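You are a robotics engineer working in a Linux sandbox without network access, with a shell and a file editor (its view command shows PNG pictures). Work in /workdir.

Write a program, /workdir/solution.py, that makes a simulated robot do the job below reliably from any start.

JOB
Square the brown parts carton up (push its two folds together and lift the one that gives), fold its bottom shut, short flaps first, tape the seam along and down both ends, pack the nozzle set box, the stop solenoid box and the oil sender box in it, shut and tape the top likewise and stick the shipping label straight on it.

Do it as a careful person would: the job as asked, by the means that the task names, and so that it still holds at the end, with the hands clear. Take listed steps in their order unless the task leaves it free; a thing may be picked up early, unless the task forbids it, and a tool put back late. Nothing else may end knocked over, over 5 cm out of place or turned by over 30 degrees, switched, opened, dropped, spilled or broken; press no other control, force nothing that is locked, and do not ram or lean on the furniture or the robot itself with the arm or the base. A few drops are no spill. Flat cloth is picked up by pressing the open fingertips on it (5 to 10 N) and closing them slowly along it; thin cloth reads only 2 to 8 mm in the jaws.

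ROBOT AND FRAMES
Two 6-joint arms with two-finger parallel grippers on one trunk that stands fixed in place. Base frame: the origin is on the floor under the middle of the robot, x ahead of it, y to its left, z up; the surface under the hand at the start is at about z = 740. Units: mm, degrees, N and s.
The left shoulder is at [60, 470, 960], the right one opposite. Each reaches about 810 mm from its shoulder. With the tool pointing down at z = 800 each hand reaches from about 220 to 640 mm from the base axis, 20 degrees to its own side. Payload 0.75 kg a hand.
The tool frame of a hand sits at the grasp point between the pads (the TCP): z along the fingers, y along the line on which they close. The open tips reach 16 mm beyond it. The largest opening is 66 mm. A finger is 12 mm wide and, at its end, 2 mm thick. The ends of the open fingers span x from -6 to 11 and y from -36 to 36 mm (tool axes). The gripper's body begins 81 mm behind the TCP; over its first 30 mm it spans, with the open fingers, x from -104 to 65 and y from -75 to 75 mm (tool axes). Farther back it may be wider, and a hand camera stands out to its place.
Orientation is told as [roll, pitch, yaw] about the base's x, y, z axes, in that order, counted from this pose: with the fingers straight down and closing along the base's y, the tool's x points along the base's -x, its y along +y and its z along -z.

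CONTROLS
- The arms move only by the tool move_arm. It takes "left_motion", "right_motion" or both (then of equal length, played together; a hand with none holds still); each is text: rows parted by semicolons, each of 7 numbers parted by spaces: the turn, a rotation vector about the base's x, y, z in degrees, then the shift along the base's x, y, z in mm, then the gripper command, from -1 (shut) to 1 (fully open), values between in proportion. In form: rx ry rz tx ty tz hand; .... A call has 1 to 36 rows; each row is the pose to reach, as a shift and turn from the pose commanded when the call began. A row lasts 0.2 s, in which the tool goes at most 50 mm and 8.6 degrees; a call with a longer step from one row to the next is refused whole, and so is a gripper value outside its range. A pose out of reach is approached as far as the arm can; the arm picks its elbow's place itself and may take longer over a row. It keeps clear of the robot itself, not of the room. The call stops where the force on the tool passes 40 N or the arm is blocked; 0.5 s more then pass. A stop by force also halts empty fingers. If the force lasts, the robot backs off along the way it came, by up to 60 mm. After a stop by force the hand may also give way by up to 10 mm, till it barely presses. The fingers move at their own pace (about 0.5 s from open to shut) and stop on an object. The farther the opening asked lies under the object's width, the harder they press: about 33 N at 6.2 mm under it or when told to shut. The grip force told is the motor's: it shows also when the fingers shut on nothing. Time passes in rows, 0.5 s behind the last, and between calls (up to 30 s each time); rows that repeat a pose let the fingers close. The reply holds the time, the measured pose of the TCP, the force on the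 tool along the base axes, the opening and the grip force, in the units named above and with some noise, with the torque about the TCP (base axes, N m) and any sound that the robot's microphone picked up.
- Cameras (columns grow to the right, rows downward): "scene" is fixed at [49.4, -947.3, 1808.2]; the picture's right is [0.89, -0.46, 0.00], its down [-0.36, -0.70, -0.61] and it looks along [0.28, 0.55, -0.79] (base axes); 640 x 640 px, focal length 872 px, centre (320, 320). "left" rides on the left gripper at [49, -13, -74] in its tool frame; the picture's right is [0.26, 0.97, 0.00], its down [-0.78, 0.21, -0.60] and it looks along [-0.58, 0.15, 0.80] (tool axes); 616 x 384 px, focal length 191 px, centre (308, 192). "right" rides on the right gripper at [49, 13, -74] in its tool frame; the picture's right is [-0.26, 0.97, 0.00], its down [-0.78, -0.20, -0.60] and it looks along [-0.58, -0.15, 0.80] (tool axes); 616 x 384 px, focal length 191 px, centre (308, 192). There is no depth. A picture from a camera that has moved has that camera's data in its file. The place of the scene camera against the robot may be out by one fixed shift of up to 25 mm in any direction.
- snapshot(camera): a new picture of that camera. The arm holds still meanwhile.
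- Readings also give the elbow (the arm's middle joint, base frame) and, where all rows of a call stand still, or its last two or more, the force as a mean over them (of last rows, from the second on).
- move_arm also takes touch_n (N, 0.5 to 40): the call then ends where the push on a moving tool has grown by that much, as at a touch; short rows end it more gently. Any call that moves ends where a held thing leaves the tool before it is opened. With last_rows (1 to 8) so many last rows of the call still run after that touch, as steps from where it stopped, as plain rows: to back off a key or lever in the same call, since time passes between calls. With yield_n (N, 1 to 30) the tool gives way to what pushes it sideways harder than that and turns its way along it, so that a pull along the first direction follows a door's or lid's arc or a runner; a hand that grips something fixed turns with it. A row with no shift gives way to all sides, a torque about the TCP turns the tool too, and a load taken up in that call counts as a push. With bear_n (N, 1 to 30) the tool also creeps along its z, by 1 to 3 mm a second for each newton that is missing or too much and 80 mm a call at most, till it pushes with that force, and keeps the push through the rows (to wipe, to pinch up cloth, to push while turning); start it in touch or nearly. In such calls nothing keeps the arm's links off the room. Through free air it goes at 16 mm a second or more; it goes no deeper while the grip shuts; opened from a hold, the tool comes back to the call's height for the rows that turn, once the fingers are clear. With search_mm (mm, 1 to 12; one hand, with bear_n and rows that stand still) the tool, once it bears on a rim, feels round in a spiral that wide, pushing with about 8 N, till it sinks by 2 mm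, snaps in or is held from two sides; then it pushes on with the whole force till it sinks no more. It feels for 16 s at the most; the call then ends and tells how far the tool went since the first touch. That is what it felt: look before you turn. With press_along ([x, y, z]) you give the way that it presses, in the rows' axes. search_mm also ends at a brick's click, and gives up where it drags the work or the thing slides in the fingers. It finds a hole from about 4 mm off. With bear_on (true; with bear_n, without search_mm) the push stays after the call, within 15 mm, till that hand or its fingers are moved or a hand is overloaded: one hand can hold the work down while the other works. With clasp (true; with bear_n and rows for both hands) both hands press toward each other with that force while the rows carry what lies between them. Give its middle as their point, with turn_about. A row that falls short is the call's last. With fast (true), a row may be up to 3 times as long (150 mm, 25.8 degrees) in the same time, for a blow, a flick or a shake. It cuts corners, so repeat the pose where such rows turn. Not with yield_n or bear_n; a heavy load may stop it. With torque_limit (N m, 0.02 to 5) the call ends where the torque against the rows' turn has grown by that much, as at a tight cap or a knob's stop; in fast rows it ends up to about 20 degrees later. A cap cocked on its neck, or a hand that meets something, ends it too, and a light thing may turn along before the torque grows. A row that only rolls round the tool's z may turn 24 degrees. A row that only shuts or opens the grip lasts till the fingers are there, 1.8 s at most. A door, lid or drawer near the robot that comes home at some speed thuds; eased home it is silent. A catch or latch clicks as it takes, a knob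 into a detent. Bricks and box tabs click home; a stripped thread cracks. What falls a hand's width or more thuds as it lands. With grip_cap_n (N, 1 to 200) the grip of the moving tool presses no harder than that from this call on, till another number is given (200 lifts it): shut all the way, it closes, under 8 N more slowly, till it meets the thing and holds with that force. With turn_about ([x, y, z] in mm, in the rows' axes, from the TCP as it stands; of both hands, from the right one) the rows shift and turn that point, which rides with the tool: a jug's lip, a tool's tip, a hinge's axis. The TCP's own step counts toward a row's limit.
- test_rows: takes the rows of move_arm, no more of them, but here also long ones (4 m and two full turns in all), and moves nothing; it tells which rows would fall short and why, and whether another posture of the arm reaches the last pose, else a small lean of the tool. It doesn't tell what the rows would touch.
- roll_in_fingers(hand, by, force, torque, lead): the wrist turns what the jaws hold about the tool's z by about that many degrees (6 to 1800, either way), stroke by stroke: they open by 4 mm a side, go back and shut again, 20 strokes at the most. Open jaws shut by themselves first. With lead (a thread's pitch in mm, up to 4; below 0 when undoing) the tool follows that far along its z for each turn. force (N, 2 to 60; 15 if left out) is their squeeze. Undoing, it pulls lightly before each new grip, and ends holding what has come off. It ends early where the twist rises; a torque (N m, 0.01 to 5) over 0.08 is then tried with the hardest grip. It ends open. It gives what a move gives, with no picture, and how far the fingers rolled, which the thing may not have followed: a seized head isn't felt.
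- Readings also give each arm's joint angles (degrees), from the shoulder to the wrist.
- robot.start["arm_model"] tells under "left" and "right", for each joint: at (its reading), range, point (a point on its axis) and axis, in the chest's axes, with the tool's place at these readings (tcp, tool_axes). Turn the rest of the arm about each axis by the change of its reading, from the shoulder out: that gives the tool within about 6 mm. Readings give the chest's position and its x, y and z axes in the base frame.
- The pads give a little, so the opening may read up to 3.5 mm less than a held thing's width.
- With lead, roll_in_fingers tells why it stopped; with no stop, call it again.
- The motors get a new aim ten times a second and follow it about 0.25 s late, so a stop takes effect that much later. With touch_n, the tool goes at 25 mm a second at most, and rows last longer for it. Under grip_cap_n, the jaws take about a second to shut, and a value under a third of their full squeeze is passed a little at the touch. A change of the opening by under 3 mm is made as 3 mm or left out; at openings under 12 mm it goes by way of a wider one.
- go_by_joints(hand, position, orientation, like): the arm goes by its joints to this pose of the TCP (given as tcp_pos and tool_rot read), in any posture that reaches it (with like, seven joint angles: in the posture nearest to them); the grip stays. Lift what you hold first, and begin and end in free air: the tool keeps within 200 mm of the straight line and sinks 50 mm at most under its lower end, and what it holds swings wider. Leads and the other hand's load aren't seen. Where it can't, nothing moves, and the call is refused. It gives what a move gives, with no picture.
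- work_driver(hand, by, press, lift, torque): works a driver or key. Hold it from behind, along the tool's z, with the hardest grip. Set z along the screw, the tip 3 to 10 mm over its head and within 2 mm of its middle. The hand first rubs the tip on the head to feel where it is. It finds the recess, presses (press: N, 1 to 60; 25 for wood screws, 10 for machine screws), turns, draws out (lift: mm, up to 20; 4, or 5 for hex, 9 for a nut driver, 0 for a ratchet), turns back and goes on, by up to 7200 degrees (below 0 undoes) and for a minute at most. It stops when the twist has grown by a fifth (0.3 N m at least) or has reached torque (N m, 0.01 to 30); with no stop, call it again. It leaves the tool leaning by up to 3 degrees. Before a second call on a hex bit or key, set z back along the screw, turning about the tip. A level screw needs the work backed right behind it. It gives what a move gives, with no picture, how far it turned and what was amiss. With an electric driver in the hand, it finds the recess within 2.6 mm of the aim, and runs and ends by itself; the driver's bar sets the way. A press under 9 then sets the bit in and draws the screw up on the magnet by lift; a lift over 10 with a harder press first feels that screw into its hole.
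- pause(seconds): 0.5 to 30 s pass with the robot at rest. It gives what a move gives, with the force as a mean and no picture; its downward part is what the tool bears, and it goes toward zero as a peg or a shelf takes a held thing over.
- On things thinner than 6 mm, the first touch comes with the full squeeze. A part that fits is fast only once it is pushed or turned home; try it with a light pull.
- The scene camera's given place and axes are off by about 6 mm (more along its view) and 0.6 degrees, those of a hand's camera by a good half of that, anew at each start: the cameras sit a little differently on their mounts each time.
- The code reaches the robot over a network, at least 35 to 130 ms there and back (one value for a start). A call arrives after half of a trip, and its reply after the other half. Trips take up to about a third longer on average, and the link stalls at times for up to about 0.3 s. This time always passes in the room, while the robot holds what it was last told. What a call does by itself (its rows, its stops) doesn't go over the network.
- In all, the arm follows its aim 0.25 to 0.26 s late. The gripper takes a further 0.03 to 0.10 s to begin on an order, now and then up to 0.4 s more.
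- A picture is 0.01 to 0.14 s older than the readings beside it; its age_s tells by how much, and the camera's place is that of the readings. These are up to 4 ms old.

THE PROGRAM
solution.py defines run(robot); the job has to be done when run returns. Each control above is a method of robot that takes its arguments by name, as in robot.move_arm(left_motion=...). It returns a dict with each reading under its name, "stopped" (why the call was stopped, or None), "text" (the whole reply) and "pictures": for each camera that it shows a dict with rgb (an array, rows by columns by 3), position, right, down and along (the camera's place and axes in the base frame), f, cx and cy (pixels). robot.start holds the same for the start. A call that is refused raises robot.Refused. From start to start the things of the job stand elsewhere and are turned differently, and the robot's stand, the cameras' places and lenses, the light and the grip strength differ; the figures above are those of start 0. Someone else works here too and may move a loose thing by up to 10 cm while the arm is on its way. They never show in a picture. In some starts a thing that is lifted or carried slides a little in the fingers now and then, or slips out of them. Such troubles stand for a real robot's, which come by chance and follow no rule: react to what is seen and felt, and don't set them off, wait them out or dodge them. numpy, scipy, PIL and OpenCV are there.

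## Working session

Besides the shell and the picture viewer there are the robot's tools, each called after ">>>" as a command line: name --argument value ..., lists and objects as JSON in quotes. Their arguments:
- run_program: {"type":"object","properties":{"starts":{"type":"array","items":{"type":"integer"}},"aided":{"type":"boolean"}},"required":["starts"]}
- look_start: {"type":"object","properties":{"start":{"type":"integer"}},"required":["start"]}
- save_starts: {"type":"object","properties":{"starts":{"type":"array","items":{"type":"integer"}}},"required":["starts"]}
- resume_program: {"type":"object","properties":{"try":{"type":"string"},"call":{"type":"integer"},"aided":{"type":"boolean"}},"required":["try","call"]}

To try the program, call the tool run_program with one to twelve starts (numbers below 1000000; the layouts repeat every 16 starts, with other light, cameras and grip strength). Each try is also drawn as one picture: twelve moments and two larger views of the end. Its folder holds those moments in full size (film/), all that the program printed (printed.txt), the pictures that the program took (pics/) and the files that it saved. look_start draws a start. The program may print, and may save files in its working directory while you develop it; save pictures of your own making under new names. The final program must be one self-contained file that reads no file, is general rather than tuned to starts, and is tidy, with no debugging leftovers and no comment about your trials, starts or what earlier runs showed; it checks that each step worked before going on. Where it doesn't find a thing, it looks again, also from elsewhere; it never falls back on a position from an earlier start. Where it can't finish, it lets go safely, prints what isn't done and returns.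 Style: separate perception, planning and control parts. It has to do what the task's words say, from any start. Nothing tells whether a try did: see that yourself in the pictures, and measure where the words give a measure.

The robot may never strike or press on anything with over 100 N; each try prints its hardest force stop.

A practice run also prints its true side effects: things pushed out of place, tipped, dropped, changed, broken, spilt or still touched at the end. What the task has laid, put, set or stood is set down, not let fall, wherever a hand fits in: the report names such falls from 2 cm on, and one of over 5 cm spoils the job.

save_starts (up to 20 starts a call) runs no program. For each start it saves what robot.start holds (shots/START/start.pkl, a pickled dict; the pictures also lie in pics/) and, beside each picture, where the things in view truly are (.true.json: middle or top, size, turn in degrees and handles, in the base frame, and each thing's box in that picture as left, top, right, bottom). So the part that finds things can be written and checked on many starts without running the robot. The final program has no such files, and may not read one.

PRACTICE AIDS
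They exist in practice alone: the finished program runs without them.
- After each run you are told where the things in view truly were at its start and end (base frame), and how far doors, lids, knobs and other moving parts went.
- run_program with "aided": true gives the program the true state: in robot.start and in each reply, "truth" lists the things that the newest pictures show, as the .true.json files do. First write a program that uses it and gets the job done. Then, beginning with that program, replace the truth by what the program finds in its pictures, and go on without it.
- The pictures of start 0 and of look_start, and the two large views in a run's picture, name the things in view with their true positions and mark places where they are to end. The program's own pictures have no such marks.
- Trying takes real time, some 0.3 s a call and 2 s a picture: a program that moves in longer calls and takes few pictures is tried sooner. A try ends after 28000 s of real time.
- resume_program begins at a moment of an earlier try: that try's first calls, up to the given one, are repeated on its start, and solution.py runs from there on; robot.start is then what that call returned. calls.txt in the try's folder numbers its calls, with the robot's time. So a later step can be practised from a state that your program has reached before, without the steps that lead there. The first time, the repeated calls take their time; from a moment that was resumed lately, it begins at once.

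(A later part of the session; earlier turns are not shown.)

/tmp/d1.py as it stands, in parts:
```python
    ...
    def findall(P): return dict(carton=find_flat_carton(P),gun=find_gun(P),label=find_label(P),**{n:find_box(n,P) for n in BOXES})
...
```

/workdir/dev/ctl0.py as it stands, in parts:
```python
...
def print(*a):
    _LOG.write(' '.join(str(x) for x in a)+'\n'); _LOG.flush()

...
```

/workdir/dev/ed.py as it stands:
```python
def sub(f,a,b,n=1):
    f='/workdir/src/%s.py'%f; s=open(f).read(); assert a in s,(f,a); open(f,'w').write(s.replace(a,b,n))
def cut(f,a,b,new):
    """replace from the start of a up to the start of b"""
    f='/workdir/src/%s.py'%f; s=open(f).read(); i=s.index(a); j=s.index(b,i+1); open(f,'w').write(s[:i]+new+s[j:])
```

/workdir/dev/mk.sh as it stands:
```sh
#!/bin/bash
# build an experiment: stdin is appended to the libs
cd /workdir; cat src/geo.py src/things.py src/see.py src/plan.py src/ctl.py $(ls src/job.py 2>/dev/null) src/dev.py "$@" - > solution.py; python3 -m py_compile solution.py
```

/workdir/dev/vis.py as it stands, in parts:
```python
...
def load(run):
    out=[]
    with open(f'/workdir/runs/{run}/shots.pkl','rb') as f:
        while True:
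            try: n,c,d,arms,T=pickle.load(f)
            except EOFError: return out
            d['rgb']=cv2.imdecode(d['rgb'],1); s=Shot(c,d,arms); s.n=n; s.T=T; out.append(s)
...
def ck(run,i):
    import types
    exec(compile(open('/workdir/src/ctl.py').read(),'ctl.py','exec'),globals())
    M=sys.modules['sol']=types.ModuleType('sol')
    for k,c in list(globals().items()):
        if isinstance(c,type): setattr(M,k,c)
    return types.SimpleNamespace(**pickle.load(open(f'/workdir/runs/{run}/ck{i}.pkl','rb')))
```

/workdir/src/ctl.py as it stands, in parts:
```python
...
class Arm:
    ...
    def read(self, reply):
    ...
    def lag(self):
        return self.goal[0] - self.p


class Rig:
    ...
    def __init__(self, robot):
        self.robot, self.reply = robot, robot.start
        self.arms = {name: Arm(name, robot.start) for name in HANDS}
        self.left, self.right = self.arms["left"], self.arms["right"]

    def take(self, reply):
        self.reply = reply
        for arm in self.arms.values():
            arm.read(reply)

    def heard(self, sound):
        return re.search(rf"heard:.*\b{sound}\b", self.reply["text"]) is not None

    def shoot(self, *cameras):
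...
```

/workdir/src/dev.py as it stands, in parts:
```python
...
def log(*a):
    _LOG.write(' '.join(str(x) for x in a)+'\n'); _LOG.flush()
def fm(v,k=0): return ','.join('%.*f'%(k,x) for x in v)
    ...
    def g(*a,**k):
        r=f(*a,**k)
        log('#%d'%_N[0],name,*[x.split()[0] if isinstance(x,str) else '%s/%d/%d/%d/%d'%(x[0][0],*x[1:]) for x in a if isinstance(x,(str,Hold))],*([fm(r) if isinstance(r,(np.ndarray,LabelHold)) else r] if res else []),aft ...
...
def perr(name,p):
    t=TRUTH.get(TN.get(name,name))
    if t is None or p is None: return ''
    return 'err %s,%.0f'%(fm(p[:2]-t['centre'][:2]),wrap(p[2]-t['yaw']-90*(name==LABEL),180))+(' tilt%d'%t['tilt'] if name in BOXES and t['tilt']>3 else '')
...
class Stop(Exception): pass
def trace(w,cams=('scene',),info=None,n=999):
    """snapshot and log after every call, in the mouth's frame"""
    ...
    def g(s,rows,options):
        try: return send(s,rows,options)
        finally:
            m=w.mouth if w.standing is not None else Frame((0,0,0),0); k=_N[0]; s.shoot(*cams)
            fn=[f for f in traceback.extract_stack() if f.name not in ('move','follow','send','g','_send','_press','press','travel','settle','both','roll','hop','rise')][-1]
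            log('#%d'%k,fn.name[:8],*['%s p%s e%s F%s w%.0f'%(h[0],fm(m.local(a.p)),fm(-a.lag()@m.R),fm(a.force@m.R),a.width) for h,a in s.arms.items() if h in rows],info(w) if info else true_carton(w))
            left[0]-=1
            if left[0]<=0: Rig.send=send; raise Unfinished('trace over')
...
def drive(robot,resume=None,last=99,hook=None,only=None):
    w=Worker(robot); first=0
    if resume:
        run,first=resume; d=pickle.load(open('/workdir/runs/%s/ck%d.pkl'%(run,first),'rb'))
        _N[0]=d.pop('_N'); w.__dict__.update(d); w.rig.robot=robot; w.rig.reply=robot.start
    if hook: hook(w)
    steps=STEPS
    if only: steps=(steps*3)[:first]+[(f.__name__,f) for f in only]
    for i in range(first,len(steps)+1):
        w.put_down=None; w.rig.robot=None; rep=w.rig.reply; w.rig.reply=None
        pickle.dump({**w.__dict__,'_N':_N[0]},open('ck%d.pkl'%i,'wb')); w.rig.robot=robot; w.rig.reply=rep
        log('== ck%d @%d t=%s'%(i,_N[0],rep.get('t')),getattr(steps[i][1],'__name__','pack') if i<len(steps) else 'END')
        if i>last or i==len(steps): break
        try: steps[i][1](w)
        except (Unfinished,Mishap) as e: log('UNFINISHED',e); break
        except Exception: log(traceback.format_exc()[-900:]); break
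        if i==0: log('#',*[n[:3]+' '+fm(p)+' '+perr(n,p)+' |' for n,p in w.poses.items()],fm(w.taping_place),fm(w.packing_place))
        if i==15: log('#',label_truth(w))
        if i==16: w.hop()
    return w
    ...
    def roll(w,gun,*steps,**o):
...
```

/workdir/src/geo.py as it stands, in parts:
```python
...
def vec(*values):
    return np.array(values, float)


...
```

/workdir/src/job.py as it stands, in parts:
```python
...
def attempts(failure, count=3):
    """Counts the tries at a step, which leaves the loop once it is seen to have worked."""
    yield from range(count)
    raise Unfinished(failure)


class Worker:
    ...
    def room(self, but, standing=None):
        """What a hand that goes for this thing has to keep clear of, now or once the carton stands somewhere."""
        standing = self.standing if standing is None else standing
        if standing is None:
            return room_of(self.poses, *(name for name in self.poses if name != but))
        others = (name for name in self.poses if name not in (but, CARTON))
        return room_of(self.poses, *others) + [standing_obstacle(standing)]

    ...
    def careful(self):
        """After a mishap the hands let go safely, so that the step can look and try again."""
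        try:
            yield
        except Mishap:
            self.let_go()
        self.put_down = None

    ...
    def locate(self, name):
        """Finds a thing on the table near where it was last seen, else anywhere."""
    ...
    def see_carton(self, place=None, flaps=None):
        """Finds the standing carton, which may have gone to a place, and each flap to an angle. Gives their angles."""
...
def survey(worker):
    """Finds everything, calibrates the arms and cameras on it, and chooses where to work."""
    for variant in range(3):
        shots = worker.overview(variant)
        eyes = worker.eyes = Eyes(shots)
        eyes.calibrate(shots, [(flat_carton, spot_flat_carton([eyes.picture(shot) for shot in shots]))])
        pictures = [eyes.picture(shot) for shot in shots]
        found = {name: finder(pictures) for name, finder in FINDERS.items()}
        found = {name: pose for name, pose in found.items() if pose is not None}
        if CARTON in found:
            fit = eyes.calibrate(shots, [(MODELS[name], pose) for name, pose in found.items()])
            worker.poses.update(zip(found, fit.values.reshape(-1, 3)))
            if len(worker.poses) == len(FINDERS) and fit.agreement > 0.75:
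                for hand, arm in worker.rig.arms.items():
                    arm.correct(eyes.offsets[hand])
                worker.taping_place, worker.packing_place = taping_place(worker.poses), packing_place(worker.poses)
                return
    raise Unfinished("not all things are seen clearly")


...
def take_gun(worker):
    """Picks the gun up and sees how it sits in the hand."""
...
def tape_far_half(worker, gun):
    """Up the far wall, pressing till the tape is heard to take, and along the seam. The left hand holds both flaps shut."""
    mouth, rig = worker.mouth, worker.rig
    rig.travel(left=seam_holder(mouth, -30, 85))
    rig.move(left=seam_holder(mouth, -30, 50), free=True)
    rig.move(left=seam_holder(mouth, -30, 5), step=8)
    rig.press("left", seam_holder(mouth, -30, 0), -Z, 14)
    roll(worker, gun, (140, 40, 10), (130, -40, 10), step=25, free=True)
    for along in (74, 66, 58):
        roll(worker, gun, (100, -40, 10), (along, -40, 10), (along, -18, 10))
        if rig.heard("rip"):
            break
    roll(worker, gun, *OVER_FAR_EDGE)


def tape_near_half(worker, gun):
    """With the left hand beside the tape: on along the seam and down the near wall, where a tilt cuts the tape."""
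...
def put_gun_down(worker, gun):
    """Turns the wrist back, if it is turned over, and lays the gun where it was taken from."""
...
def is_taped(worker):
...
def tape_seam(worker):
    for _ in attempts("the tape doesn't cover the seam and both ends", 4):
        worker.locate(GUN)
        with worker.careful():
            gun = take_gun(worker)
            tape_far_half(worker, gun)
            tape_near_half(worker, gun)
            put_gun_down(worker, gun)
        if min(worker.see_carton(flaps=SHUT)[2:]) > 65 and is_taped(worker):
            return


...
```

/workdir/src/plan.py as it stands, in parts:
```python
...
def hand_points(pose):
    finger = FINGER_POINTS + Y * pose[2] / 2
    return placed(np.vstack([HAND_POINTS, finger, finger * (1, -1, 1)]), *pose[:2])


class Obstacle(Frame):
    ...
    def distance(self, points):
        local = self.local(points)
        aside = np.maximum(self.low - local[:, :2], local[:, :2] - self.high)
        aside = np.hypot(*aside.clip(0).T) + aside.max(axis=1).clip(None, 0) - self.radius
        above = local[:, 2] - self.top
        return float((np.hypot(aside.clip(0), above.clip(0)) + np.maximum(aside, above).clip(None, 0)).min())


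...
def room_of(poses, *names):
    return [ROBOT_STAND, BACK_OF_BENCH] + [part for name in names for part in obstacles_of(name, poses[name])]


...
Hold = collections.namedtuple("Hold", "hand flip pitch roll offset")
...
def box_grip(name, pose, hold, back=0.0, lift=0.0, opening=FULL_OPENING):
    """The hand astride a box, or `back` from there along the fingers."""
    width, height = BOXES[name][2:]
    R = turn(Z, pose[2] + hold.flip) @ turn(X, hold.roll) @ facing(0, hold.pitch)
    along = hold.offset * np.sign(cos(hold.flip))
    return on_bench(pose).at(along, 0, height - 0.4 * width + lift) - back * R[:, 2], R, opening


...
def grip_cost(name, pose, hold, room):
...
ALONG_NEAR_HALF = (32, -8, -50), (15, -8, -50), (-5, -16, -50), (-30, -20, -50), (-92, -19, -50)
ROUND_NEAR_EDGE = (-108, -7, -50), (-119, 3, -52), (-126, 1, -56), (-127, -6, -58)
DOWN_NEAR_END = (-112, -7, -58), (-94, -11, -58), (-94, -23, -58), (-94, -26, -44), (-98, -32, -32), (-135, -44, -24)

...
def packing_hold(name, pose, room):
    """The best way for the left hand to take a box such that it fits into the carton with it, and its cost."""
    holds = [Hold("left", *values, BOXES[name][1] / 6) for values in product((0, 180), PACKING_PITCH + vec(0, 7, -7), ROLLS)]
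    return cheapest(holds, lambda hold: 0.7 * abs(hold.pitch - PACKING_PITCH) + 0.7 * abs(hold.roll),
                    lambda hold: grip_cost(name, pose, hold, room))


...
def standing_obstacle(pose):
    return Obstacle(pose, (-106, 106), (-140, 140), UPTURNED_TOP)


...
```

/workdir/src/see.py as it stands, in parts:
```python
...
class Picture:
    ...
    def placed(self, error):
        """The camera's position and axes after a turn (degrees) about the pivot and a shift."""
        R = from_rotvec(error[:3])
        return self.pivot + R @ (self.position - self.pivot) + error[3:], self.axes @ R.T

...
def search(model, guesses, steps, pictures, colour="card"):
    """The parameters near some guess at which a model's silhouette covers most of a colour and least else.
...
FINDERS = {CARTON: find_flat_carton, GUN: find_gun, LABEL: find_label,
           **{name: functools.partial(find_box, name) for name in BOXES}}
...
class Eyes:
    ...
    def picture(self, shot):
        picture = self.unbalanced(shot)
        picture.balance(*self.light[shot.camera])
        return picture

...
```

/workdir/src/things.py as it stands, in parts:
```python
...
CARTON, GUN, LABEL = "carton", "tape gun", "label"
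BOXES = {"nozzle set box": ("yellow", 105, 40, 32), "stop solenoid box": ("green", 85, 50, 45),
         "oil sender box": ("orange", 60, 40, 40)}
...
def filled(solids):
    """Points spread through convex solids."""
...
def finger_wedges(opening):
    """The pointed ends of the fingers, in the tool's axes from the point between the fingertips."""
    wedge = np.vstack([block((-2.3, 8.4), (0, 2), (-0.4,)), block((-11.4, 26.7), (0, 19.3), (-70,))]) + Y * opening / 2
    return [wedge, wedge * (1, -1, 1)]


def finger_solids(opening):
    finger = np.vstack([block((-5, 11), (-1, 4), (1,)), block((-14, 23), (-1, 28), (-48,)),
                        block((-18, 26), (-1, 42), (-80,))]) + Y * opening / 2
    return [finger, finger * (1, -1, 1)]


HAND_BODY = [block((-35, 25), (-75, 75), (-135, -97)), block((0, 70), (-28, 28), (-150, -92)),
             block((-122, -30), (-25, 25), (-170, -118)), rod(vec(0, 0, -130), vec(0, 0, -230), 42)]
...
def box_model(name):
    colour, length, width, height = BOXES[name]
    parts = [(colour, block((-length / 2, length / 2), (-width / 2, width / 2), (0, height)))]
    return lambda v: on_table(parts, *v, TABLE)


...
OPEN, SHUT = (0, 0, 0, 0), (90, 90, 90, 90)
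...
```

```bash
cd /workdir; sed -n 416,536p src/see.py; sed -n 225,372p src/plan.py
```

```text
FINDERS = {CARTON: find_flat_carton, GUN: find_gun, LABEL: find_label,
           **{name: functools.partial(find_box, name) for name in BOXES}}
MODELS = {CARTON: flat_carton, GUN: gun_model, LABEL: label_model(LABEL_LEVEL),
          **{name: box_model(name) for name in BOXES}}


# ======================================================================================
# Perception: the cameras and their calibration
# ======================================================================================

JOINT_DOUBT = vec(1.0, 0.6, 0.6, 2.5, 1.5, 3.5)
MOUNT_DOUBT, SCENE_DOUBT = np.repeat((0.35, 1.0), 3), np.repeat((0.7, 15.0), 3)


class Shot:
    """A raw picture, with each arm's joint readings and opening at that time."""

    def __init__(self, camera, data, arms):
        self.camera, self.data, self.arms = camera, data, arms
        self.position = vec(*data["position"])
        self.axes = np.array([data["right"], data["down"], data["along"]], float)


def moved(mount, error):
    return mount[0] + error[3:], mount[1] @ from_rotvec(error[:3]).T


class Eyes:
    """Turns shots into pictures whose cameras stand where they truly stood."""

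    def __init__(self, shots):
        """`shots` must show the table in each camera, and the open fingers in the hands' own."""
        self.offsets = {hand: np.zeros(6) for hand in HANDS}
        self.scene_error = np.zeros(6)
        self.told_mounts, self.mounts, self.light = {}, {}, {}
        for camera in ("scene", *HANDS):
            own = [shot for shot in shots if shot.camera == camera]
            if camera in HANDS:
                self.told_mounts[camera] = self.mounts[camera] = self.mount_as_told(own)
            colours = [colour for colour in (self.unbalanced(shot).table_colour() for shot in own) if colour]
            self.light[camera] = [np.median(part, axis=0) for part in zip(*colours or [(np.zeros(2), 140)])]
            if camera in HANDS:
                self.mounts[camera] = self.mount_by_fingers(own)

    @staticmethod
    def mount_as_told(shots):
        poses = [forward_kinematics(shot.camera, shot.arms[shot.camera][0]) for shot in shots]
        u, _, v = np.linalg.svd(sum(shot.axes @ R for shot, (_, R) in zip(shots, poses)))
        return np.median([(shot.position - p) @ R for shot, (p, R) in zip(shots, poses)], axis=0), u @ v

    def mount_by_fingers(self, shots):
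        """The fingers stand still in their own camera while the background changes."""
        camera, mount = shots[0].camera, self.told_mounts[shots[0].camera]
        rgb = np.percentile([shot.data["rgb"] for shot in shots], 70, axis=0)
        picture = Picture({**shots[0].data, "rgb": rgb}, *mount, mount[0], (0.35, 5.0))
        tips = picture.project(block((3,), (-33, 33), (0,))).mean(axis=0).astype(int)
        picture.hidden[:] = 1
        picture.hidden[tips[1] - 50:tips[1] + 95, tips[0] - 135:tips[0] + 135] = 0
        picture.balance(*self.light[camera])
        wedges = [("dark", wedge) for wedge in finger_wedges(FULL_OPENING)]
        fit = Fit(lambda _: wedges, [], [], [picture], (16, 14, 10, 6, 4, 3, 3))
        return moved(mount, fit.errors[0]) if fit.agreement > 0.6 else mount

    def joints(self, shot, hand):
        q = shot.arms[hand][0]
        if hand == shot.camera:
            position, axes = self.told_mounts[hand]
            R = shot.axes.T @ axes
            q = nearest_joints(hand, shot.position - R @ position, R, q)
        return q + self.offsets[hand]

    def unbalanced(self, shot):
        poses = {hand: (*forward_kinematics(hand, self.joints(shot, hand)), shot.arms[hand][1]) for hand in HANDS}
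        solids = [solid for hand in HANDS if hand != shot.camera for solid in arm_solids(hand, *poses[hand])]
        if shot.camera in HANDS:
            (p, R, opening), (position, axes) = poses[shot.camera], self.mounts[shot.camera]
            picture = Picture(shot.data, p + R @ position, axes @ R.T, p, (0.3, 1.5))
            solids += [placed(solid, p, R) for solid in finger_solids(opening)]
        else:
            position, axes = moved((shot.position, shot.axes), self.scene_error)
            picture = Picture(shot.data, position, axes, position, (0.05, 1.0))
        picture.hidden = picture.silhouette(solids)
        return picture

    def picture(self, shot):
        picture = self.unbalanced(shot)
        picture.balance(*self.light[shot.camera])
        return picture

    def sensitivity(self, shot):
        """How the camera's error follows from those of the left arm, the right arm and the scene camera."""
        gain = np.zeros((6, 30))
        if shot.camera in HANDS:
            first, q = 12 * HANDS.index(shot.camera), self.joints(shot, shot.camera)
            p, R = forward_kinematics(shot.camera, q)
            for i, change in enumerate(np.eye(6)):
                there, turned = forward_kinematics(shot.camera, q + 0.1 * change)
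                gain[:, first + i] = np.concatenate([rotvec(turned @ R.T), there - p]) / 0.1
            gain[:, first + 6:first + 12] = np.kron(np.eye(2), R)
        else:
            gain[:, 24:] = np.eye(6)
        return gain

    def calibrate(self, shots, things):
        """Corrects the joints' zero points and the cameras so that all shots agree on (model, pose) pairs."""
        def model(values):
            return [part for (one, _), pose in zip(things, values.reshape(-1, 3)) for part in one(pose)]

        pictures = [self.picture(shot) for shot in shots]
        gain = np.vstack([self.sensitivity(shot) for shot in shots])
        doubt = np.diag(np.concatenate([JOINT_DOUBT, MOUNT_DOUBT] * 2 + [SCENE_DOUBT]) ** 2)
        guess = np.concatenate([pose for _, pose in things])
        fit = Fit(model, guess, np.full(len(guess), 30.0), pictures, (28, 22, 16, 12, 8, 5, 4, 3, 3),
                  gain @ doubt @ gain.T)
        change = doubt @ gain.T @ fit.stiffness[len(guess):, len(guess):] @ fit.errors.ravel()
        for hand, own in zip(HANDS, change[:24].reshape(2, 12)):
            self.offsets[hand] = self.offsets[hand] + own[:6]
            position, axes = self.mounts[hand]
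            self.mounts[hand] = moved((from_rotvec(own[6:9]) @ position, axes), own[6:])
        self.scene_error = self.scene_error + change[24:]
        return fit

def squaring_space(start, end):
    return np.vstack([*(on_bench(pose).place(FLAT_POINTS) for pose in flat_way(start, end, 4)),
                      on_bench(end).place(LEANING_POINTS),
                      *(hand_points(pose) for _, pose in squaring_poses(on_bench(end)))])


def in_the_way(name, pose, space, margin=10.0):
    return any(part.distance(space) < margin for part in obstacles_of(name, pose))


def squaring_place(poses):
    """Where the flat carton is best squared: the feeder stays, the boxes and the gun can be moved aside."""
    def clearing(place):
        space = squaring_space(start, place)
        return crowding(space, room_of(poses, LABEL), 20) + 12 * in_the_way(GUN, poses[GUN], space, 16) \
            + sum(5 * in_the_way(name, poses[name], space, 12) for name in BOXES)

    start = tuple(poses[CARTON])
    places = [start] + product(range(355, 440, 15), range(-220, 26, 12), range(-114, -49, 8))
    return vec(*cheapest(places, lambda v: 0.1 * abs(v[0] - 400) + 0.5 * abs(v[2] + 90) + 0.02 * abs(v[1] - start[1]),
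                         lambda v: 6 * (v != start) + sum(strain(*pose) for pose in squaring_poses(on_bench(v))),
                         clearing)[0])


# ======================================================================================
# Planning: moving the boxes
# ======================================================================================

Hold = collections.namedtuple("Hold", "hand flip pitch roll offset")
ROLLS = (0, -9, 9, -18, 18)


def box_grip(name, pose, hold, back=0.0, lift=0.0, opening=FULL_OPENING):
    """The hand astride a box, or `back` from there along the fingers."""
    width, height = BOXES[name][2:]
    R = turn(Z, pose[2] + hold.flip) @ turn(X, hold.roll) @ facing(0, hold.pitch)
    along = hold.offset * np.sign(cos(hold.flip))
    return on_bench(pose).at(along, 0, height - 0.4 * width + lift) - back * R[:, 2], R, opening


def box_points(name, pose, lift=0.0):
    return filled([box_model(name)(pose)[0][1]]) + lift * Z


def grip_cost(name, pose, hold, room):
    grips = [box_grip(name, pose, hold, back) for back in (0, 40, 85)]
    cost = strain(hold.hand, grips[0]) + strain(hold.hand, grips[1]) / 2
    if cost > 90:
        return 4 * cost
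    points = np.vstack([hand_points(grip) for grip in grips])
    return cost + 7 * crowding(points, room, 10) + 3 * max(0.0, TABLE + 4 - points[:, 2].min())


def holds_for(name, pose, room, hand):
    """For each way round, the best hold on a box, with its cost."""
    def skew(hold):
        twist = abs(wrap(hold.flip, 180))
        span = width / (cos(twist) * cos(hold.roll)) + 12 * sin(twist)
        return 0.15 * abs(hold.pitch) + 0.7 * abs(hold.roll) + 0.2 * abs(hold.offset) + 0.5 * twist + 4 * max(0.0, span - 55)

    length, width = BOXES[name][1:3]
    leans = product((0, -14, 14, -27, 27), range(-45, 46, 15), ROLLS, (0, -length / 5, length / 5))
    return [cheapest([Hold(hand, flip + twist, *rest) for twist, *rest in leans], skew,
                     lambda hold: grip_cost(name, pose, hold, room)) for flip in (0, 180)]


def carrying_places(name, start, end, hold):
    """Poses of a box from start to end, turning the way that the wrist can."""
    joints = [inverse_kinematics(hold.hand, *box_grip(name, pose, hold._replace(roll=0))[:2]) for pose in (start, end)]
    twist = np.diff([MIRROR[hold.hand] * (q[0] - q[5]) for q in joints])[0]
    change = vec(*(end - start)[:2], twist + wrap(end[2] - start[2] - twist))
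    return [start + change * share for share in np.linspace(0, 1, 9)]


def plan_carry(name, start, room, spot_cost):
    """A hold and a spot for a box: what costs least of taking it, carrying it, setting it down and having it there.

    A box that the left hand can't get at is brought to it by the right one."""
    def way_strain(hold, spot):
        places = carrying_places(name, start, vec(*spot), hold)
        return max(strain(hold.hand, box_grip(name, place, hold._replace(roll=0), lift=22)) for place in places)

    @functools.lru_cache(None)
    def cost_there(spot):
        tight = 4 * crowding(box_points(name, spot), room, 22)
        return tight + (100 if tight > 100 else spot_cost(spot) if hand == "left" else packing_hold(name, spot, room)[1])

    holds = {hand: holds_for(name, start, room, hand) for hand in HANDS}
    hand = min(HANDS, key=lambda hand: min(cost for _, cost in holds[hand]) + 25 * (hand == "right"))
    spots = product(range(280, 581, 30), range(-120, 361, 30), range(-180, 180, 45))
    (hold, _), spot = cheapest(product(holds[hand], spots),
                               lambda o: o[0][1] + 0.02 * norm(start[:2] - o[1][:2]) + 0.02 * abs(wrap(start[2] - o[1][2])),
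                               lambda o: way_strain(o[0][0], o[1]),
                               lambda o: grip_cost(name, o[1], o[0][0]._replace(roll=0), room),
                               lambda o: cost_there(o[1]))[0]
    return hold, vec(*spot)


def carrying_way(name, start, end, hold, room):
    """Hand poses from the lift to above the spot, as low as the room allows."""
    places = carrying_places(name, start, end, hold)
    for lift in (22, 65, 100, 205):
        way = [box_grip(name, place, hold._replace(roll=0), lift=lift, opening=0) for place in places]
        points = [box_points(name, place, lift) for place in places] + [hand_points(pose) for pose in way]
        if all(obstacle.distance(np.vstack(points)) > 8 for obstacle in room[2:]):
            break
    return [raised(hold.hand, pose, 0) for pose in way]


def parking_cost(name, space, room):
    """A spot has to be clear of a space, and is the better the more easily the box can be packed from there."""
    def cost(spot):
        overlap = max(0.0, 15 - obstacles_of(name, spot)[0].distance(space))
        return 6 * overlap + 0.5 * (200 if overlap > 10 else min(200, packing_hold(name, spot, room)[1]))
    return cost


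# ======================================================================================
# Planning: flaps. `mouth` is the frame on top of the walls, its x along the seam and away from the robot.
# ======================================================================================

def end_folder(mouth, hand, inside, height, opening):
    """A hand across its end of the carton, with the inner finger that far inside the wall."""
    side = MIRROR[hand]
    p = mouth.at(side * (HALF_LENGTH - inside + opening / 2), side * 22, height)
    return p, facing(mouth.yaw + side * 90, 12), opening


def side_folder(mouth, hand, inside, height, tilt=22.0, opening=50.0):
    """A hand on its own side of the carton, with both fingertips along the long flap."""
    side = MIRROR[hand]
    return mouth.at(0, side * (inside - HALF_WIDTH), height), facing(mouth.yaw - side * 90, -tilt), opening


def seam_holder(mouth, along, height):
    """The left hand from the near end, a fingertip on each long flap."""
    return mouth.at(along, 0, height), facing(mouth.yaw, 40), 60


def edge_holder(mouth, aside, height, tilt=55.0):
    """The left hand from its side, pressing on the flap beside the tape."""
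    return mouth.at(30, aside, height), facing(mouth.yaw - 90, tilt), 40


# ======================================================================================
# Planning: the tape gun
# ======================================================================================
```

```bash
cd /workdir; python3 - <<'EOF'
exec(open('/workdir/dev/ed.py').read())
sub('plan','(-126, 1, -56), (-127, -6, -58)','(-126, 2, -56), (-127, -4, -58)')
sub('plan','DOWN_NEAR_END = (-112, -7, -58), (-94, -11, -58),','DOWN_NEAR_END = (-112, -5, -58), (-94, -10, -58),')
sub('ctl','''        self.robot, self.reply = robot, robot.start
''','''        self.robot, self.reply, self.sounds = robot, robot.start, []
''')
sub('ctl','''        self.reply = reply
        for arm in self.arms.values():
            arm.read(reply)

    def heard(self, sound):
        return re.search(rf"heard:.*\\b{sound}\\b", self.reply["text"]) is not None
''','''        self.reply = reply
        self.sounds += re.findall(r"\\w+", " ".join(re.findall(r"heard:(.*)", reply["text"])))
        for arm in self.arms.values():
            arm.read(reply)
''')
sub('job','''    for along in (74, 66, 58):
        roll(worker, gun, (100, -40, 10), (along, -40, 10), (along, -18, 10))
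        if rig.heard("rip"):
''','''    rig.sounds.clear()
    for along in (74, 66, 58):
        roll(worker, gun, (100, -40, 10), (along, -40, 10), (along, -18, 10))
        if "rip" in rig.sounds:
''')
sub('job','''    for _ in attempts("the tape doesn't cover the seam and both ends", 4):
        worker.locate(GUN)
        with worker.careful():
            gun = take_gun(worker)
            tape_far_half(worker, gun)
            tape_near_half(worker, gun)
            put_gun_down(worker, gun)
        if min(worker.see_carton(flaps=SHUT)[2:]) > 65 and is_taped(worker):
''','''    """The strip has to look whole, and to have been heard to be cut only once."""
    for _ in attempts("the tape doesn't cover the seam and both ends", 5):
        worker.locate(GUN)
        with worker.careful():
            gun = take_gun(worker)
            tape_far_half(worker, gun)
            tape_near_half(worker, gun)
            put_gun_down(worker, gun)
        if min(worker.see_carton(flaps=SHUT)[2:]) > 65 and worker.rig.sounds.count("snap") < 2 and is_taped(worker):
''')
sub('job','''        pictures = [eyes.picture(shot) for shot in shots]
        found = {name: finder(pictures) for name, finder in FINDERS.items()}
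        found = {name: pose for name, pose in found.items() if pose is not None}
''','''        found = find_everything([eyes.picture(shot) for shot in shots])
''')
sub('see','''          **{name: box_model(name) for name in BOXES}}
''','''          **{name: box_model(name) for name in BOXES}}


def find_everything(pictures):
    found = {name: finder(pictures) for name, finder in FINDERS.items()}
    return {name: pose for name, pose in found.items() if pose is not None}
''')
EOF
grep -n "heard" src/*.py | cut -c1-120; sed -n '/== ck10 /,/== ck11 /p' runs/111_start26/log.txt | cut -c1-200; sed -n '/^def packing_hold/,/^def inside_view/p' src/plan.py;  sed -n '/^def standing_obstacle/,/^def /p' src/plan.py
```

```text
src/ctl.py:85:        self.sounds += re.findall(r"\w+", " ".join(re.findall(r"heard:(.*)", reply["text"])))
src/dev.py:15:    snd=[l for l in s.reply['text'].split('\n') if 'sound' in l.lower() or 'heard' in l.lower()]
src/dev.py:171:            roll0(w,gun,s,**o); snd=re.findall('snap|rip',' '.join(l for l in w.rig.reply['text'].split('
src/job.py:546:    """Up the far wall, pressing till the tape is heard to take, and along the seam. The left hand holds 
src/job.py:606:    """The strip has to look whole, and to have been heard to be cut only once."""
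== ck10 @313 t=591.2 pack
#317 locate stop 399,206,180 err -1,-2,0
#321 glance stop left 399,209,180 err -1,1,-0
  MISHAP#323 a finger has landed on the stop solenoid box < pack:2278 take_box:1824
#332 sees_standing 327,-22,-19,1,-0,-59,-62 true 328,-20,-18 b-64 f-62 l0 r0 w87
#339 locate stop 399,207,180 err -1,-1,0
#339 is_packed stop False nozz(-57,14,-82)y-3t0
#343 glance stop left 399,209,180 err -1,1,-0
  MISHAP#345 a finger has landed on the stop solenoid box < pack:2278 take_box:1824
#354 sees_standing 327,-22,-19,1,-0,-58,-63 true 328,-20,-18 b-64 f-62 l0 r0 w87
#361 locate stop 399,207,180 err -1,-1,-0
#361 is_packed stop False nozz(-57,14,-82)y-3t0
#365 glance stop left 399,209,180 err -1,1,-0
#371 take_box stop l/180/-10/0/14 w50
#384 sees_standing 328,-21,-19,1,-1,-59,-63 true 328,-20,-18 b-64 f-62 l0 r0 w87
#387 is_packed stop True nozz(-57,13,-82)y-3t0 stop(61,-2,-74)y3t0
== ck11 @387 t=705.9 pack
def packing_hold(name, pose, room):
    """The best way for the left hand to take a box such that it fits into the carton with it, and its cost."""
    holds = [Hold("left", *values, BOXES[name][1] / 6) for values in product((0, 180), PACKING_PITCH + vec(0, 7, -7), ROLLS)]
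    return cheapest(holds, lambda hold: 0.7 * abs(hold.pitch - PACKING_PITCH) + 0.7 * abs(hold.roll),
                    lambda hold: grip_cost(name, pose, hold, room))


def in_carton(name, mouth, hold, lift, opening=0.0):
    """The last of the way down is along the fingers, which keeps the hand's body off the short flap's edge."""
    along, lean = PLACES[name]
    pose = (*mouth.at(along + sin(lean) * np.clip(lift, 0, 45), 0)[:2], mouth.yaw + 90)
    lift += 4 * HALF_CARD + BOXES[name][2] / 2 * abs(sin(lean))
    return box_grip(name, pose, Hold("left", 0, PACKING_PITCH, lean, hold.offset), lift=lift, opening=opening)


def inside_view(mouth):
def standing_obstacle(pose):
    return Obstacle(pose, (-106, 106), (-140, 140), UPTURNED_TOP)


# ======================================================================================
# Planning: the label
# ======================================================================================

LabelHold = collections.namedtuple("LabelHold", "tilt swing")
LABEL_ASIDE = 35.0


def label_grip(pose, level, hold, back=0.0, opening=0.0):
```

```bash
cd /workdir; dev/mk.sh <<'EOF'
def run(robot):
    def hook(w):
        log('#',*[n[:3]+' '+fm(p) for n,p in w.poses.items()],fm(w.standing))
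        def info(w): return fm(w.left.joints)+' '+fm(w.left.p)+' lag '+fm(w.left.lag())+' '+perr('stop solenoid box',w.poses['stop solenoid box'])
        trace(w,('left','scene'),info,5)
    drive(robot,resume=('111_start26',10),last=10,hook=hook)
EOF
```

```text
(no output)
```

>>> resume_program --try "111_start26" --call 313 --aided true

```text
start 26: the program ran to its end; ended at 596 s after 3 calls; force stops 0; side effects: none; picture: runs/120_start26/film.png
truly, at the start (base frame, mm): brown parts carton middle [415.0, -198.0, 742.0], turned -91.0 degrees; nozzle set box middle [314.0, 136.0, 756.0], turned -58.0 degrees; brown parts carton inside top [370.0, -197.0, 813.0], turned -91.0 degrees; stop solenoid box middle [366.0, 9.0, 762.0], turned 155.0 degrees; oil sender box middle [564.0, -2.0, 760.0], turned 101.0 degrees; shipping label middle [488.0, 113.0, 815.0], turned -56.0 degrees; brown parts carton back top flap middle [498.0, -339.0, 751.0], turned to 0.0 degrees (shut 90.0, open 0.0); brown parts carton back wall middle [412.0, -338.0, 751.0], turned to 178.0 degrees (shut 90.0, open 0.0); brown parts carton right top flap middle [494.0, -369.0, 744.0], turned to -0.0 degrees (shut 90.0, open 0.0); label feeder middle [516.0, 132.0, 777.0], turned -56.0 degrees; brown parts carton right wall middle [412.0, -368.0, 744.0], turned to 2.0 degrees (shut 90.0, open 0.0); brown parts carton back bottom flap middle [326.0, -336.0, 751.0], turned to 0.0 degrees (shut 90.0, open 0.0); brown parts carton right bottom flap middle [329.0, -366.0, 744.0], turned to -0.0 degrees (shut 90.0, open 0.0); brown parts carton front top flap middle [501.0, -199.0, 742.0], turned to 0.0 degrees (shut 90.0, open 0.0); brown parts carton left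 top flap middle [498.0, -169.0, 748.0], turned to 0.0 degrees (shut 90.0, open 0.0); brown parts carton left wall middle [415.0, -168.0, 748.0], turned to 2.0 degrees (shut 90.0, open 0.0)
truly, at the end (base frame, mm): brown parts carton middle [350.0, 49.0, 792.0], turned -21.0 degrees; nozzle set box middle [278.0, 10.0, 763.0], turned -113.0 degrees; stop solenoid box middle [400.0, 208.0, 762.0], turned 180.0 degrees; oil sender box middle [403.0, 299.0, 760.0], turned 136.0 degrees; shipping label middle [488.0, 113.0, 815.0], turned -56.0 degrees; brown parts carton left top flap middle [233.0, 17.0, 875.0], turned to 0.3 degrees (shut 90.0, open 0.0); brown parts carton front top flap middle [362.0, 78.0, 860.0], turned to -61.9 degrees (shut 90.0, open 0.0); brown parts carton right top flap middle [423.0, -55.0, 875.0], turned to 0.0 degrees (shut 90.0, open 0.0); brown parts carton back top flap middle [294.0, -118.0, 858.0], turned to -64.4 degrees (shut 90.0, open 0.0); brown parts carton left wall middle [233.0, 17.0, 792.0], turned to 87.3 degrees (shut 90.0, open 0.0); brown parts carton back wall middle [305.0, -88.0, 792.0], turned to 92.7 degrees (shut 90.0, open 0.0); brown parts carton right wall middle [423.0, -55.0, 792.0], turned to 87.3 degrees (shut 90.0, open 0.0); brown parts carton front bottom flap middle [338.0, 16.0, 742.0], turned to 90.4 degrees (shut 90.0, open 0.0); brown parts carton right bottom flap middle [389.0, -44.0, 749.0], turned to 94.7 degrees (shut 90.0, open 0.0); label feeder middle [516.0, 132.0, 777.0], turned -56.0 degrees
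truly, parts that move: brown parts carton back top flap turns from 90 (shut) to 0 (open) degrees: 0 at the start, -117.4 to 2.5 on the way, -64.4 at the end; brown parts carton back wall turns from 90 (shut) to 0 (open) degrees: 178 at the start, 45 to 178 on the way, 92.7 at the end; brown parts carton right top flap turns from 90 (shut) to 0 (open) degrees: -0 at the start, -0 to -0 on the way, 0 at the end; brown parts carton right wall turns from 90 (shut) to 0 (open) degrees: 2 at the start, 2 to 135 on the way, 87.3 at the end; brown parts carton back bottom flap turns from 90 (shut) to 0 (open) degrees: 0 at the start, 0 to 90.6 on the way, 90.1 at the end; brown parts carton right bottom flap turns from 90 (shut) to 0 (open) degrees: -0 at the start, -0 to 172 on the way, 94.7 at the end; brown parts carton front top flap turns from 90 (shut) to 0 (open) degrees: 0 at the start, -111.7 to 1 on the way, -61.9 at the end; brown parts carton left top flap turns from 90 (shut) to 0 (open) degrees: 0 at the start, 0 to 0.3 on the way, 0.3 at the end
```

```bash
cd /workdir; cat runs/120_*/log.txt | cut -c1-250; ls runs/120_*/pics | tail -8
```

```text
# car 372,-173,-87 tap 426,-535,2 lab 489,115,34 sto 400,210,180 oil 403,299,134 327,-21,-19,1,-0,-59,-64
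== ck10 @313 t=591.9 pack
#313 _travel l p-43,31,146 e105,-371,12 F-7,8,-3 w66 r p100,-367,166 e116,-396,31 F4,2,2 w66 64,38,43,-5,104,-47 297,23,991 lag 24,385,-12 err -0,2,-0
                    ^^^^^^^^^^^^^^^^^^^^^^^^^^^^^^^^^^^^^^^^^^^^^^^^^^^^^^^^^^^^^^^^^^^^^^^^^^^^
  File "solution.py", line 1595, in follow
    if not self.send({name: part[first:first + ROWS_PER_CALL] for name, part in rows.items()}, options):
           ~~~~~~~~~^^^^^^^^^^^^^^^^^^^^^^^^^^^^^^^^^^^^^^^^^^^^^^^^^^^^^^^^^^^^^^^^^^^^^^^^^^^^^^^^^^^
  File "solution.py", line 2510, in g
    try: return send(s,rows,options)
                ~~~~^^^^^^^^^^^^^^^^
  File "solution.py", line 2410, in _send
    ok=_send0(s,rows,options); _N[0]+=1
  File "solution.py", line 1614, in send
    self.take(self.robot.move_arm(**motions, **options))
    ~~~~~~~~~^^^^^^^^^^^^^^^^^^^^^^^^^^^^^^^^^^^^^^^^^^^
  File "solution.py", line 1528, in take
    self.sounds += re.findall(r"\w+", " ".join(re.findall(r"heard:(.*)", reply["text"])))
    ^^^^^^^^^^^
AttributeError: 'Rig' object has no attribute 'sounds'

359_scene.json
359_scene.png
361_left.json
361_left.png
362_scene.json
362_scene.png
```

```bash
cd /workdir; sed -i "s/w.rig.robot=robot; w.rig.reply=robot.start$/w.rig.robot=robot; w.rig.reply=robot.start; w.rig.sounds=[]/" src/dev.py; dev/mk.sh <<'EOF'
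def run(robot):
    def hook(w):
        def info(w): return fm(w.left.joints)+' '+fm(w.left.p)+' lag '+fm(w.left.lag())+' '+perr('stop solenoid box',w.poses['stop solenoid box'])
        trace(w,('left','scene'),info,5)
    drive(robot,resume=('111_start26',10),last=10,hook=hook)
EOF
```

```text
(no output)
```

>>> resume_program --try "111_start26" --call 313 --aided true

```text
start 26: the program ran to its end; ended at 604 s after 20 calls; force stops 0; side effects: pk label feed is still touched; picture: runs/121_start26/film.png
truly, at the start (base frame, mm): brown parts carton middle [415.0, -198.0, 742.0], turned -91.0 degrees; nozzle set box middle [314.0, 136.0, 756.0], turned -58.0 degrees; brown parts carton inside top [370.0, -197.0, 813.0], turned -91.0 degrees; stop solenoid box middle [366.0, 9.0, 762.0], turned 155.0 degrees; oil sender box middle [564.0, -2.0, 760.0], turned 101.0 degrees; shipping label middle [488.0, 113.0, 815.0], turned -56.0 degrees; brown parts carton back top flap middle [498.0, -339.0, 751.0], turned to 0.0 degrees (shut 90.0, open 0.0); brown parts carton back wall middle [412.0, -338.0, 751.0], turned to 178.0 degrees (shut 90.0, open 0.0); brown parts carton right top flap middle [494.0, -369.0, 744.0], turned to -0.0 degrees (shut 90.0, open 0.0); label feeder middle [516.0, 132.0, 777.0], turned -56.0 degrees; brown parts carton right wall middle [412.0, -368.0, 744.0], turned to 2.0 degrees (shut 90.0, open 0.0); brown parts carton back bottom flap middle [326.0, -336.0, 751.0], turned to 0.0 degrees (shut 90.0, open 0.0); brown parts carton right bottom flap middle [329.0, -366.0, 744.0], turned to -0.0 degrees (shut 90.0, open 0.0); brown parts carton front top flap middle [501.0, -199.0, 742.0], turned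 to 0.0 degrees (shut 90.0, open 0.0); brown parts carton left top flap middle [498.0, -169.0, 748.0], turned to 0.0 degrees (shut 90.0, open 0.0); brown parts carton left wall middle [415.0, -168.0, 748.0], turned to 2.0 degrees (shut 90.0, open 0.0)
truly, at the end (base frame, mm): brown parts carton middle [350.0, 49.0, 792.0], turned -21.0 degrees; nozzle set box middle [278.0, 10.0, 763.0], turned -113.0 degrees; stop solenoid box middle [400.0, 208.0, 762.0], turned 180.0 degrees; oil sender box middle [403.0, 299.0, 760.0], turned 136.0 degrees; shipping label middle [488.0, 113.0, 815.0], turned -56.0 degrees; label feeder middle [516.0, 132.0, 777.0], turned -56.0 degrees; brown parts carton front top flap middle [362.0, 78.0, 860.0], turned to -61.9 degrees (shut 90.0, open 0.0); brown parts carton front bottom flap middle [338.0, 16.0, 742.0], turned to 90.4 degrees (shut 90.0, open 0.0); brown parts carton right bottom flap middle [389.0, -44.0, 749.0], turned to 94.7 degrees (shut 90.0, open 0.0); brown parts carton right wall middle [423.0, -55.0, 792.0], turned to 87.3 degrees (shut 90.0, open 0.0); brown parts carton left wall middle [233.0, 17.0, 792.0], turned to 87.3 degrees (shut 90.0, open 0.0); brown parts carton right top flap middle [423.0, -55.0, 875.0], turned to 0.0 degrees (shut 90.0, open 0.0); brown parts carton back wall middle [305.0, -88.0, 792.0], turned to 92.7 degrees (shut 90.0, open 0.0); brown parts carton back top flap middle [294.0, -118.0, 858.0], turned to -64.4 degrees (shut 90.0, open 0.0); blue tape gun middle [440.0, -534.0, 769.0], turned 2.0 degrees
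truly, parts that move: brown parts carton back top flap turns from 90 (shut) to 0 (open) degrees: 0 at the start, -64.4 to 0 on the way, -64.4 at the end; brown parts carton back wall turns from 90 (shut) to 0 (open) degrees: 178 at the start, 92.7 to 178 on the way, 92.7 at the end; brown parts carton right top flap turns from 90 (shut) to 0 (open) degrees: -0 at the start, -0 to -0 on the way, 0 at the end; brown parts carton right wall turns from 90 (shut) to 0 (open) degrees: 2 at the start, 2 to 87.3 on the way, 87.3 at the end; brown parts carton back bottom flap turns from 90 (shut) to 0 (open) degrees: 0 at the start, 0 to 90.1 on the way, 90.1 at the end; brown parts carton right bottom flap turns from 90 (shut) to 0 (open) degrees: -0 at the start, -0 to 94.7 on the way, 94.7 at the end; brown parts carton front top flap turns from 90 (shut) to 0 (open) degrees: 0 at the start, -61.9 to 0 on the way, -61.9 at the end; brown parts carton left top flap turns from 90 (shut) to 0 (open) degrees: 0 at the start, 0 to 0.3 on the way, 0.3 at the end
```

```bash
cd /workdir; cat runs/121_*/log.txt | cut -c1-250; ls runs/121_*/pics | grep png | tail -4
```

```text
== ck10 @313 t=591.9 pack
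#314 _travel l p-146,403,137 e1,1,2 F4,2,1 w66 r p-17,29,135 e-1,1,-0 F-1,-5,-0 w66 -9,-24,132,31,67,-86 322,408,981 lag -1,-0,-2 err -0,2,-0
#319 locate stop 399,206,179 err -1,-2,-1
#320 _travel l p20,247,113 e-0,-0,-3 F-7,2,-2 w66 r p100,-365,164 e1,2,-1 F4,3,0 w66 33,26,70,5,92,33 428,206,958 lag 0,-0,3 err -1,-2,-1
#323 take_box l p20,246,5 e0,-1,1 F1,-0,2 w66 33,32,82,5,75,30 428,205,849 lag 0,1,-1 err -1,-2,-1
#327 glance stop left 399,209,180 err -1,1,-0
#328 take_box l p11,248,-45 e-0,1,-0 F2,-0,2 w66 33,35,87,6,66,30 419,210,799 lag -0,-1,0 err -1,1,-0
#331 take_box l p9,245,-70 e3,-0,10 F-4,4,20 w64 34,37,89,6,62,29 416,207,775 lag -3,1,-10 err -1,1,-0
UNFINISHED trace over
376_left.png
377_scene.png
379_left.png
380_scene.png
```

```bash
cd /workdir; sed -n 1,112p src/plan.py; cat > /tmp/a.py <<'EOF'
exec(open('/workdir/dev/vis.py').read())
d=ck('111_start26',10)
poses=d['poses'] if isinstance(d,dict) else d.poses
print(poses)
name='stop solenoid box'; room=room_of(poses,LABEL)
for p in (vec(399,209,180),poses[name]):
    h,c=packing_hold(name,p,room); print(h,c)
    for b in (0,10,20,40):
        print(b,[round(o.distance(hand_points(box_grip(name,p,h,b))),1) for o in room])
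EOF
python3 /tmp/a.py
```

```text
# ======================================================================================
# Planning: reach and room
# ======================================================================================

HAND_POINTS = filled(HAND_BODY)
FINGER_POINTS = filled(finger_wedges(0)[:1])


def facing(bearing, pitch=0.0):
    """The tool pointing down, pitched forward along a bearing."""
    return turn(Z, bearing) @ turn(Y, -pitch) @ TOOL_DOWN


def within_reach(hand, p, R, spare=25.0):
    short = spare - reach_left(hand, p, R)
    return p + max(short, 0) * unit(SHOULDER[hand] + WRIST_TO_TIP * R[:, 2] - p)


def lifted(pose, by):
    return (pose[0] + by * Z, *pose[1:])


def raised(hand, pose, level):
    """The pose brought up to a level, and in towards the shoulder if it would be out of reach there."""
    p, R = vec(*pose[0][:2], max(level, pose[0][2])), pose[1]
    wrist = p - WRIST_TO_TIP * R[:, 2] - SHOULDER[hand]
    spare = math.sqrt((UPPER_ARM + FOREARM - 15) ** 2 - wrist[2] ** 2) - norm(wrist[:2])
    return (p + min(spare, 0) * unit(wrist * (1, 1, 0)), *pose[1:])


def strain(hand, pose):
    """Zero for a pose that the arm takes with ease; grows towards and beyond its limits."""
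    q = easy_joints(hand, *pose[:2])
    beyond = np.maximum(JOINT_RANGE[:, 0] + 12 - q, q - JOINT_RANGE[:, 1] + 12).clip(0).sum()
    reach = reach_left(hand, *pose[:2])
    return max(0.0, 25 - reach, 25 - 3 * reach) + 2 * beyond + max(0.0, 15 - abs(q[4]))


def hand_points(pose):
    finger = FINGER_POINTS + Y * pose[2] / 2
    return placed(np.vstack([HAND_POINTS, finger, finger * (1, -1, 1)]), *pose[:2])


class Obstacle(Frame):
    """An upright block that stands on the table, widened all round by a radius."""

    def __init__(self, pose, xs, ys, top, radius=0.0):
        super().__init__((*pose[:2], 0), pose[2])
        self.low, self.high, self.top, self.radius = vec(xs[0], ys[0]), vec(xs[1], ys[1]), top, radius

    def distance(self, points):
        local = self.local(points)
        aside = np.maximum(self.low - local[:, :2], local[:, :2] - self.high)
        aside = np.hypot(*aside.clip(0).T) + aside.max(axis=1).clip(None, 0) - self.radius
        above = local[:, 2] - self.top
        return float((np.hypot(aside.clip(0), above.clip(0)) + np.maximum(aside, above).clip(None, 0)).min())


ROBOT_STAND = Obstacle((0, 0, 0), (-300, 180), (-900, 900), 820)
BACK_OF_BENCH = Obstacle((0, 0, 0), (690, 1500), (-900, 900), 1100)


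def obstacles_of(name, pose):
    if name in BOXES:
        _, length, width, height = BOXES[name]
        return [Obstacle(pose, (-length / 2, length / 2), (-width / 2, width / 2), TABLE + height)]
    if name == GUN:
        return [Obstacle(pose, (-153, -15), (-32, -3), 786), Obstacle(pose, (37, 37), (7, 7), 797, 55),
                Obstacle(pose, (70, 142), (-52, -30), 797, 14)]
    if name == LABEL:
        return [Obstacle(pose, (-27, 93), (-59, 59), 820), Obstacle(pose, (-51, 0), (-32, 32), 820)]
    return [Obstacle(pose, (-99, 241), (-122, 122), TABLE + 12)]


def room_of(poses, *names):
    return [ROBOT_STAND, BACK_OF_BENCH] + [part for name in names for part in obstacles_of(name, poses[name])]


def crowding(points, room, margin=15.0):
    return sum(max(0.0, margin - obstacle.distance(points)) for obstacle in room)


def cheapest(options, *costs):
    """The option with the least sum of costs, and that sum. Later costs are reckoned only where they may matter."""
    best = None, np.inf
    for total, option in sorted(((costs[0](option), option) for option in options), key=lambda pair: pair[0]):
        for cost in costs[1:]:
            total += cost(option) if total < best[1] else 0
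        if total < best[1]:
            best = option, total
    return best


def product(*ranges):
    return list(itertools.product(*ranges))


def on_bench(pose, z=TABLE):
    return Frame((*pose[:2], z), pose[2])


# ======================================================================================
# Planning: looking
# ======================================================================================

def viewpoint(hand, target, bearing, pitch, distance):
    """A pose from which the hand's camera sees the target clear of the fingers."""
    R = facing(bearing, pitch)
    p = vec(*target) - R @ (vec(49, 0, -90) + distance * vec(-sin(13), 0, cos(13)))
    return within_reach(hand, p, R), R, FULL_OPENING
{'carton': array([ 371.9, -172.5,  -87.4]), 'tape gun': array([ 426.4, -535.4,    2.3]), 'label': array([488.8, 114.6,  34.2]), 'stop solenoid box': array([399.8, 209.7, 179.6]), 'oil sender box': array([402.7, 299.4, 134.3])}
Hold(hand='left', flip=0, pitch=np.float64(-10.0), roll=0, offset=14.166666666666666) 0.0
0 [75.7, 252.2, 38.2, 56.4]
10 [79.9, 253.9, 41.2, 60.0]
20 [85.2, 255.7, 46.2, 63.4]
40 [97.9, 259.2, 51.3, 71.8]
Hold(hand='left', flip=0, pitch=np.float64(-10.0), roll=0, offset=14.166666666666666) 0.0
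0 [76.2, 251.2, 38.1, 56.7]
10 [80.4, 252.9, 41.0, 60.3]
20 [85.6, 254.7, 46.1, 63.7]
40 [98.3, 258.1, 51.2, 72.1]
```

View /workdir/runs/121_start26/pics/379_left.png

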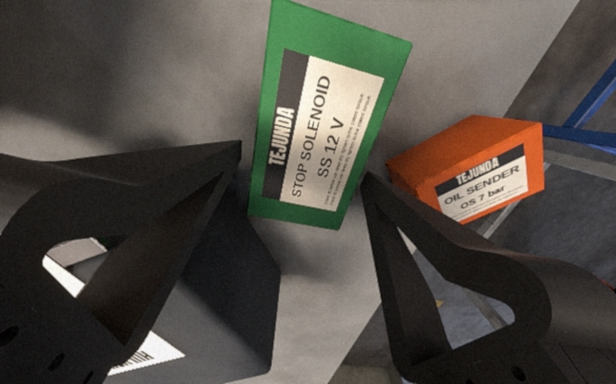

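```bash
cd /workdir; cat > /tmp/a.py <<'EOF'
exec(open('/workdir/dev/vis.py').read())
d=ck('111_start26',10)
poses=d['poses']
name='stop solenoid box'; room=room_of(poses,LABEL,'oil sender box')+[standing_obstacle(d['standing'])]
p=vec(399,209,180)
print(packing_hold(name,p,room))
for fl in (0,180):
  for pit in (-10,-3,-17):
    h=Hold('left',fl,pit,0,14.2)
    print(fl,pit,round(grip_cost(name,p,h,room)),[round(o.distance(hand_points(box_grip(name,p,h,0))),1) for o in room])
h=Hold('left',180,-10,0,14.2); g=box_grip(name,p,h,0)
for nm,S in (('wedge',finger_wedges(66)),('solid',finger_solids(66)),('body',HAND_BODY)):
    print(nm,room[2].distance(placed(filled(S),*g[:2])))
EOF
python3 /tmp/a.py
```

```text
Traceback (most recent call last):
  File "/tmp/a.py", line 3, in <module>
    poses=d['poses']
          ~^^^^^^^^^
TypeError: 'types.SimpleNamespace' object is not subscriptable
```

```bash
cd /workdir; sed -i "s/d\['poses'\]/d.poses/; s/d\['standing'\]/d.standing/" /tmp/a.py; python3 /tmp/a.py; python3 - <<'EOF'
import json,glob
t=json.load(open(glob.glob('/workdir/shots/0/*scene*.true.json')[0] if glob.glob('/workdir/shots/0/*scene*.true.json') else glob.glob('/workdir/shots/*/*/*scene*.true.json')[0]))
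for x in (t if isinstance(t,list) else t['things']):
    if 'label' in x['name']: print(x)
EOF
```

```text
(Hold(hand='left', flip=180, pitch=np.float64(-10.0), roll=0, offset=14.166666666666666), np.float64(0.0))
0 -10 36 [75.6, 252.2, 38.3, 56.4, 23.2, 6.0]
0 -3 0 [95.3, 240.1, 31.5, 51.0, 21.5, 11.3]
0 -17 79 [58.0, 265.2, 44.8, 62.1, 25.1, 1.1]
180 -10 0 [186.5, 127.1, 12.1, 34.3, 17.6, 32.0]
180 -3 0 [172.9, 146.1, 15.6, 39.5, 17.4, 28.0]
180 -17 10 [200.4, 110.4, 8.6, 27.5, 18.0, 36.0]
wedge 12.090395365849048
solid -1.4650174333500559
body 34.448665823841566
{'name': 'shipping label', 'centre': [570.0, 246.0, 815.0], 'size': [62.0, 100.0, 0.0], 'yaw': -113.0, 'tilt': 0, 'foot_top_z': [814.0, 816.0], 'box': [225, 140, 298, 170]}
```

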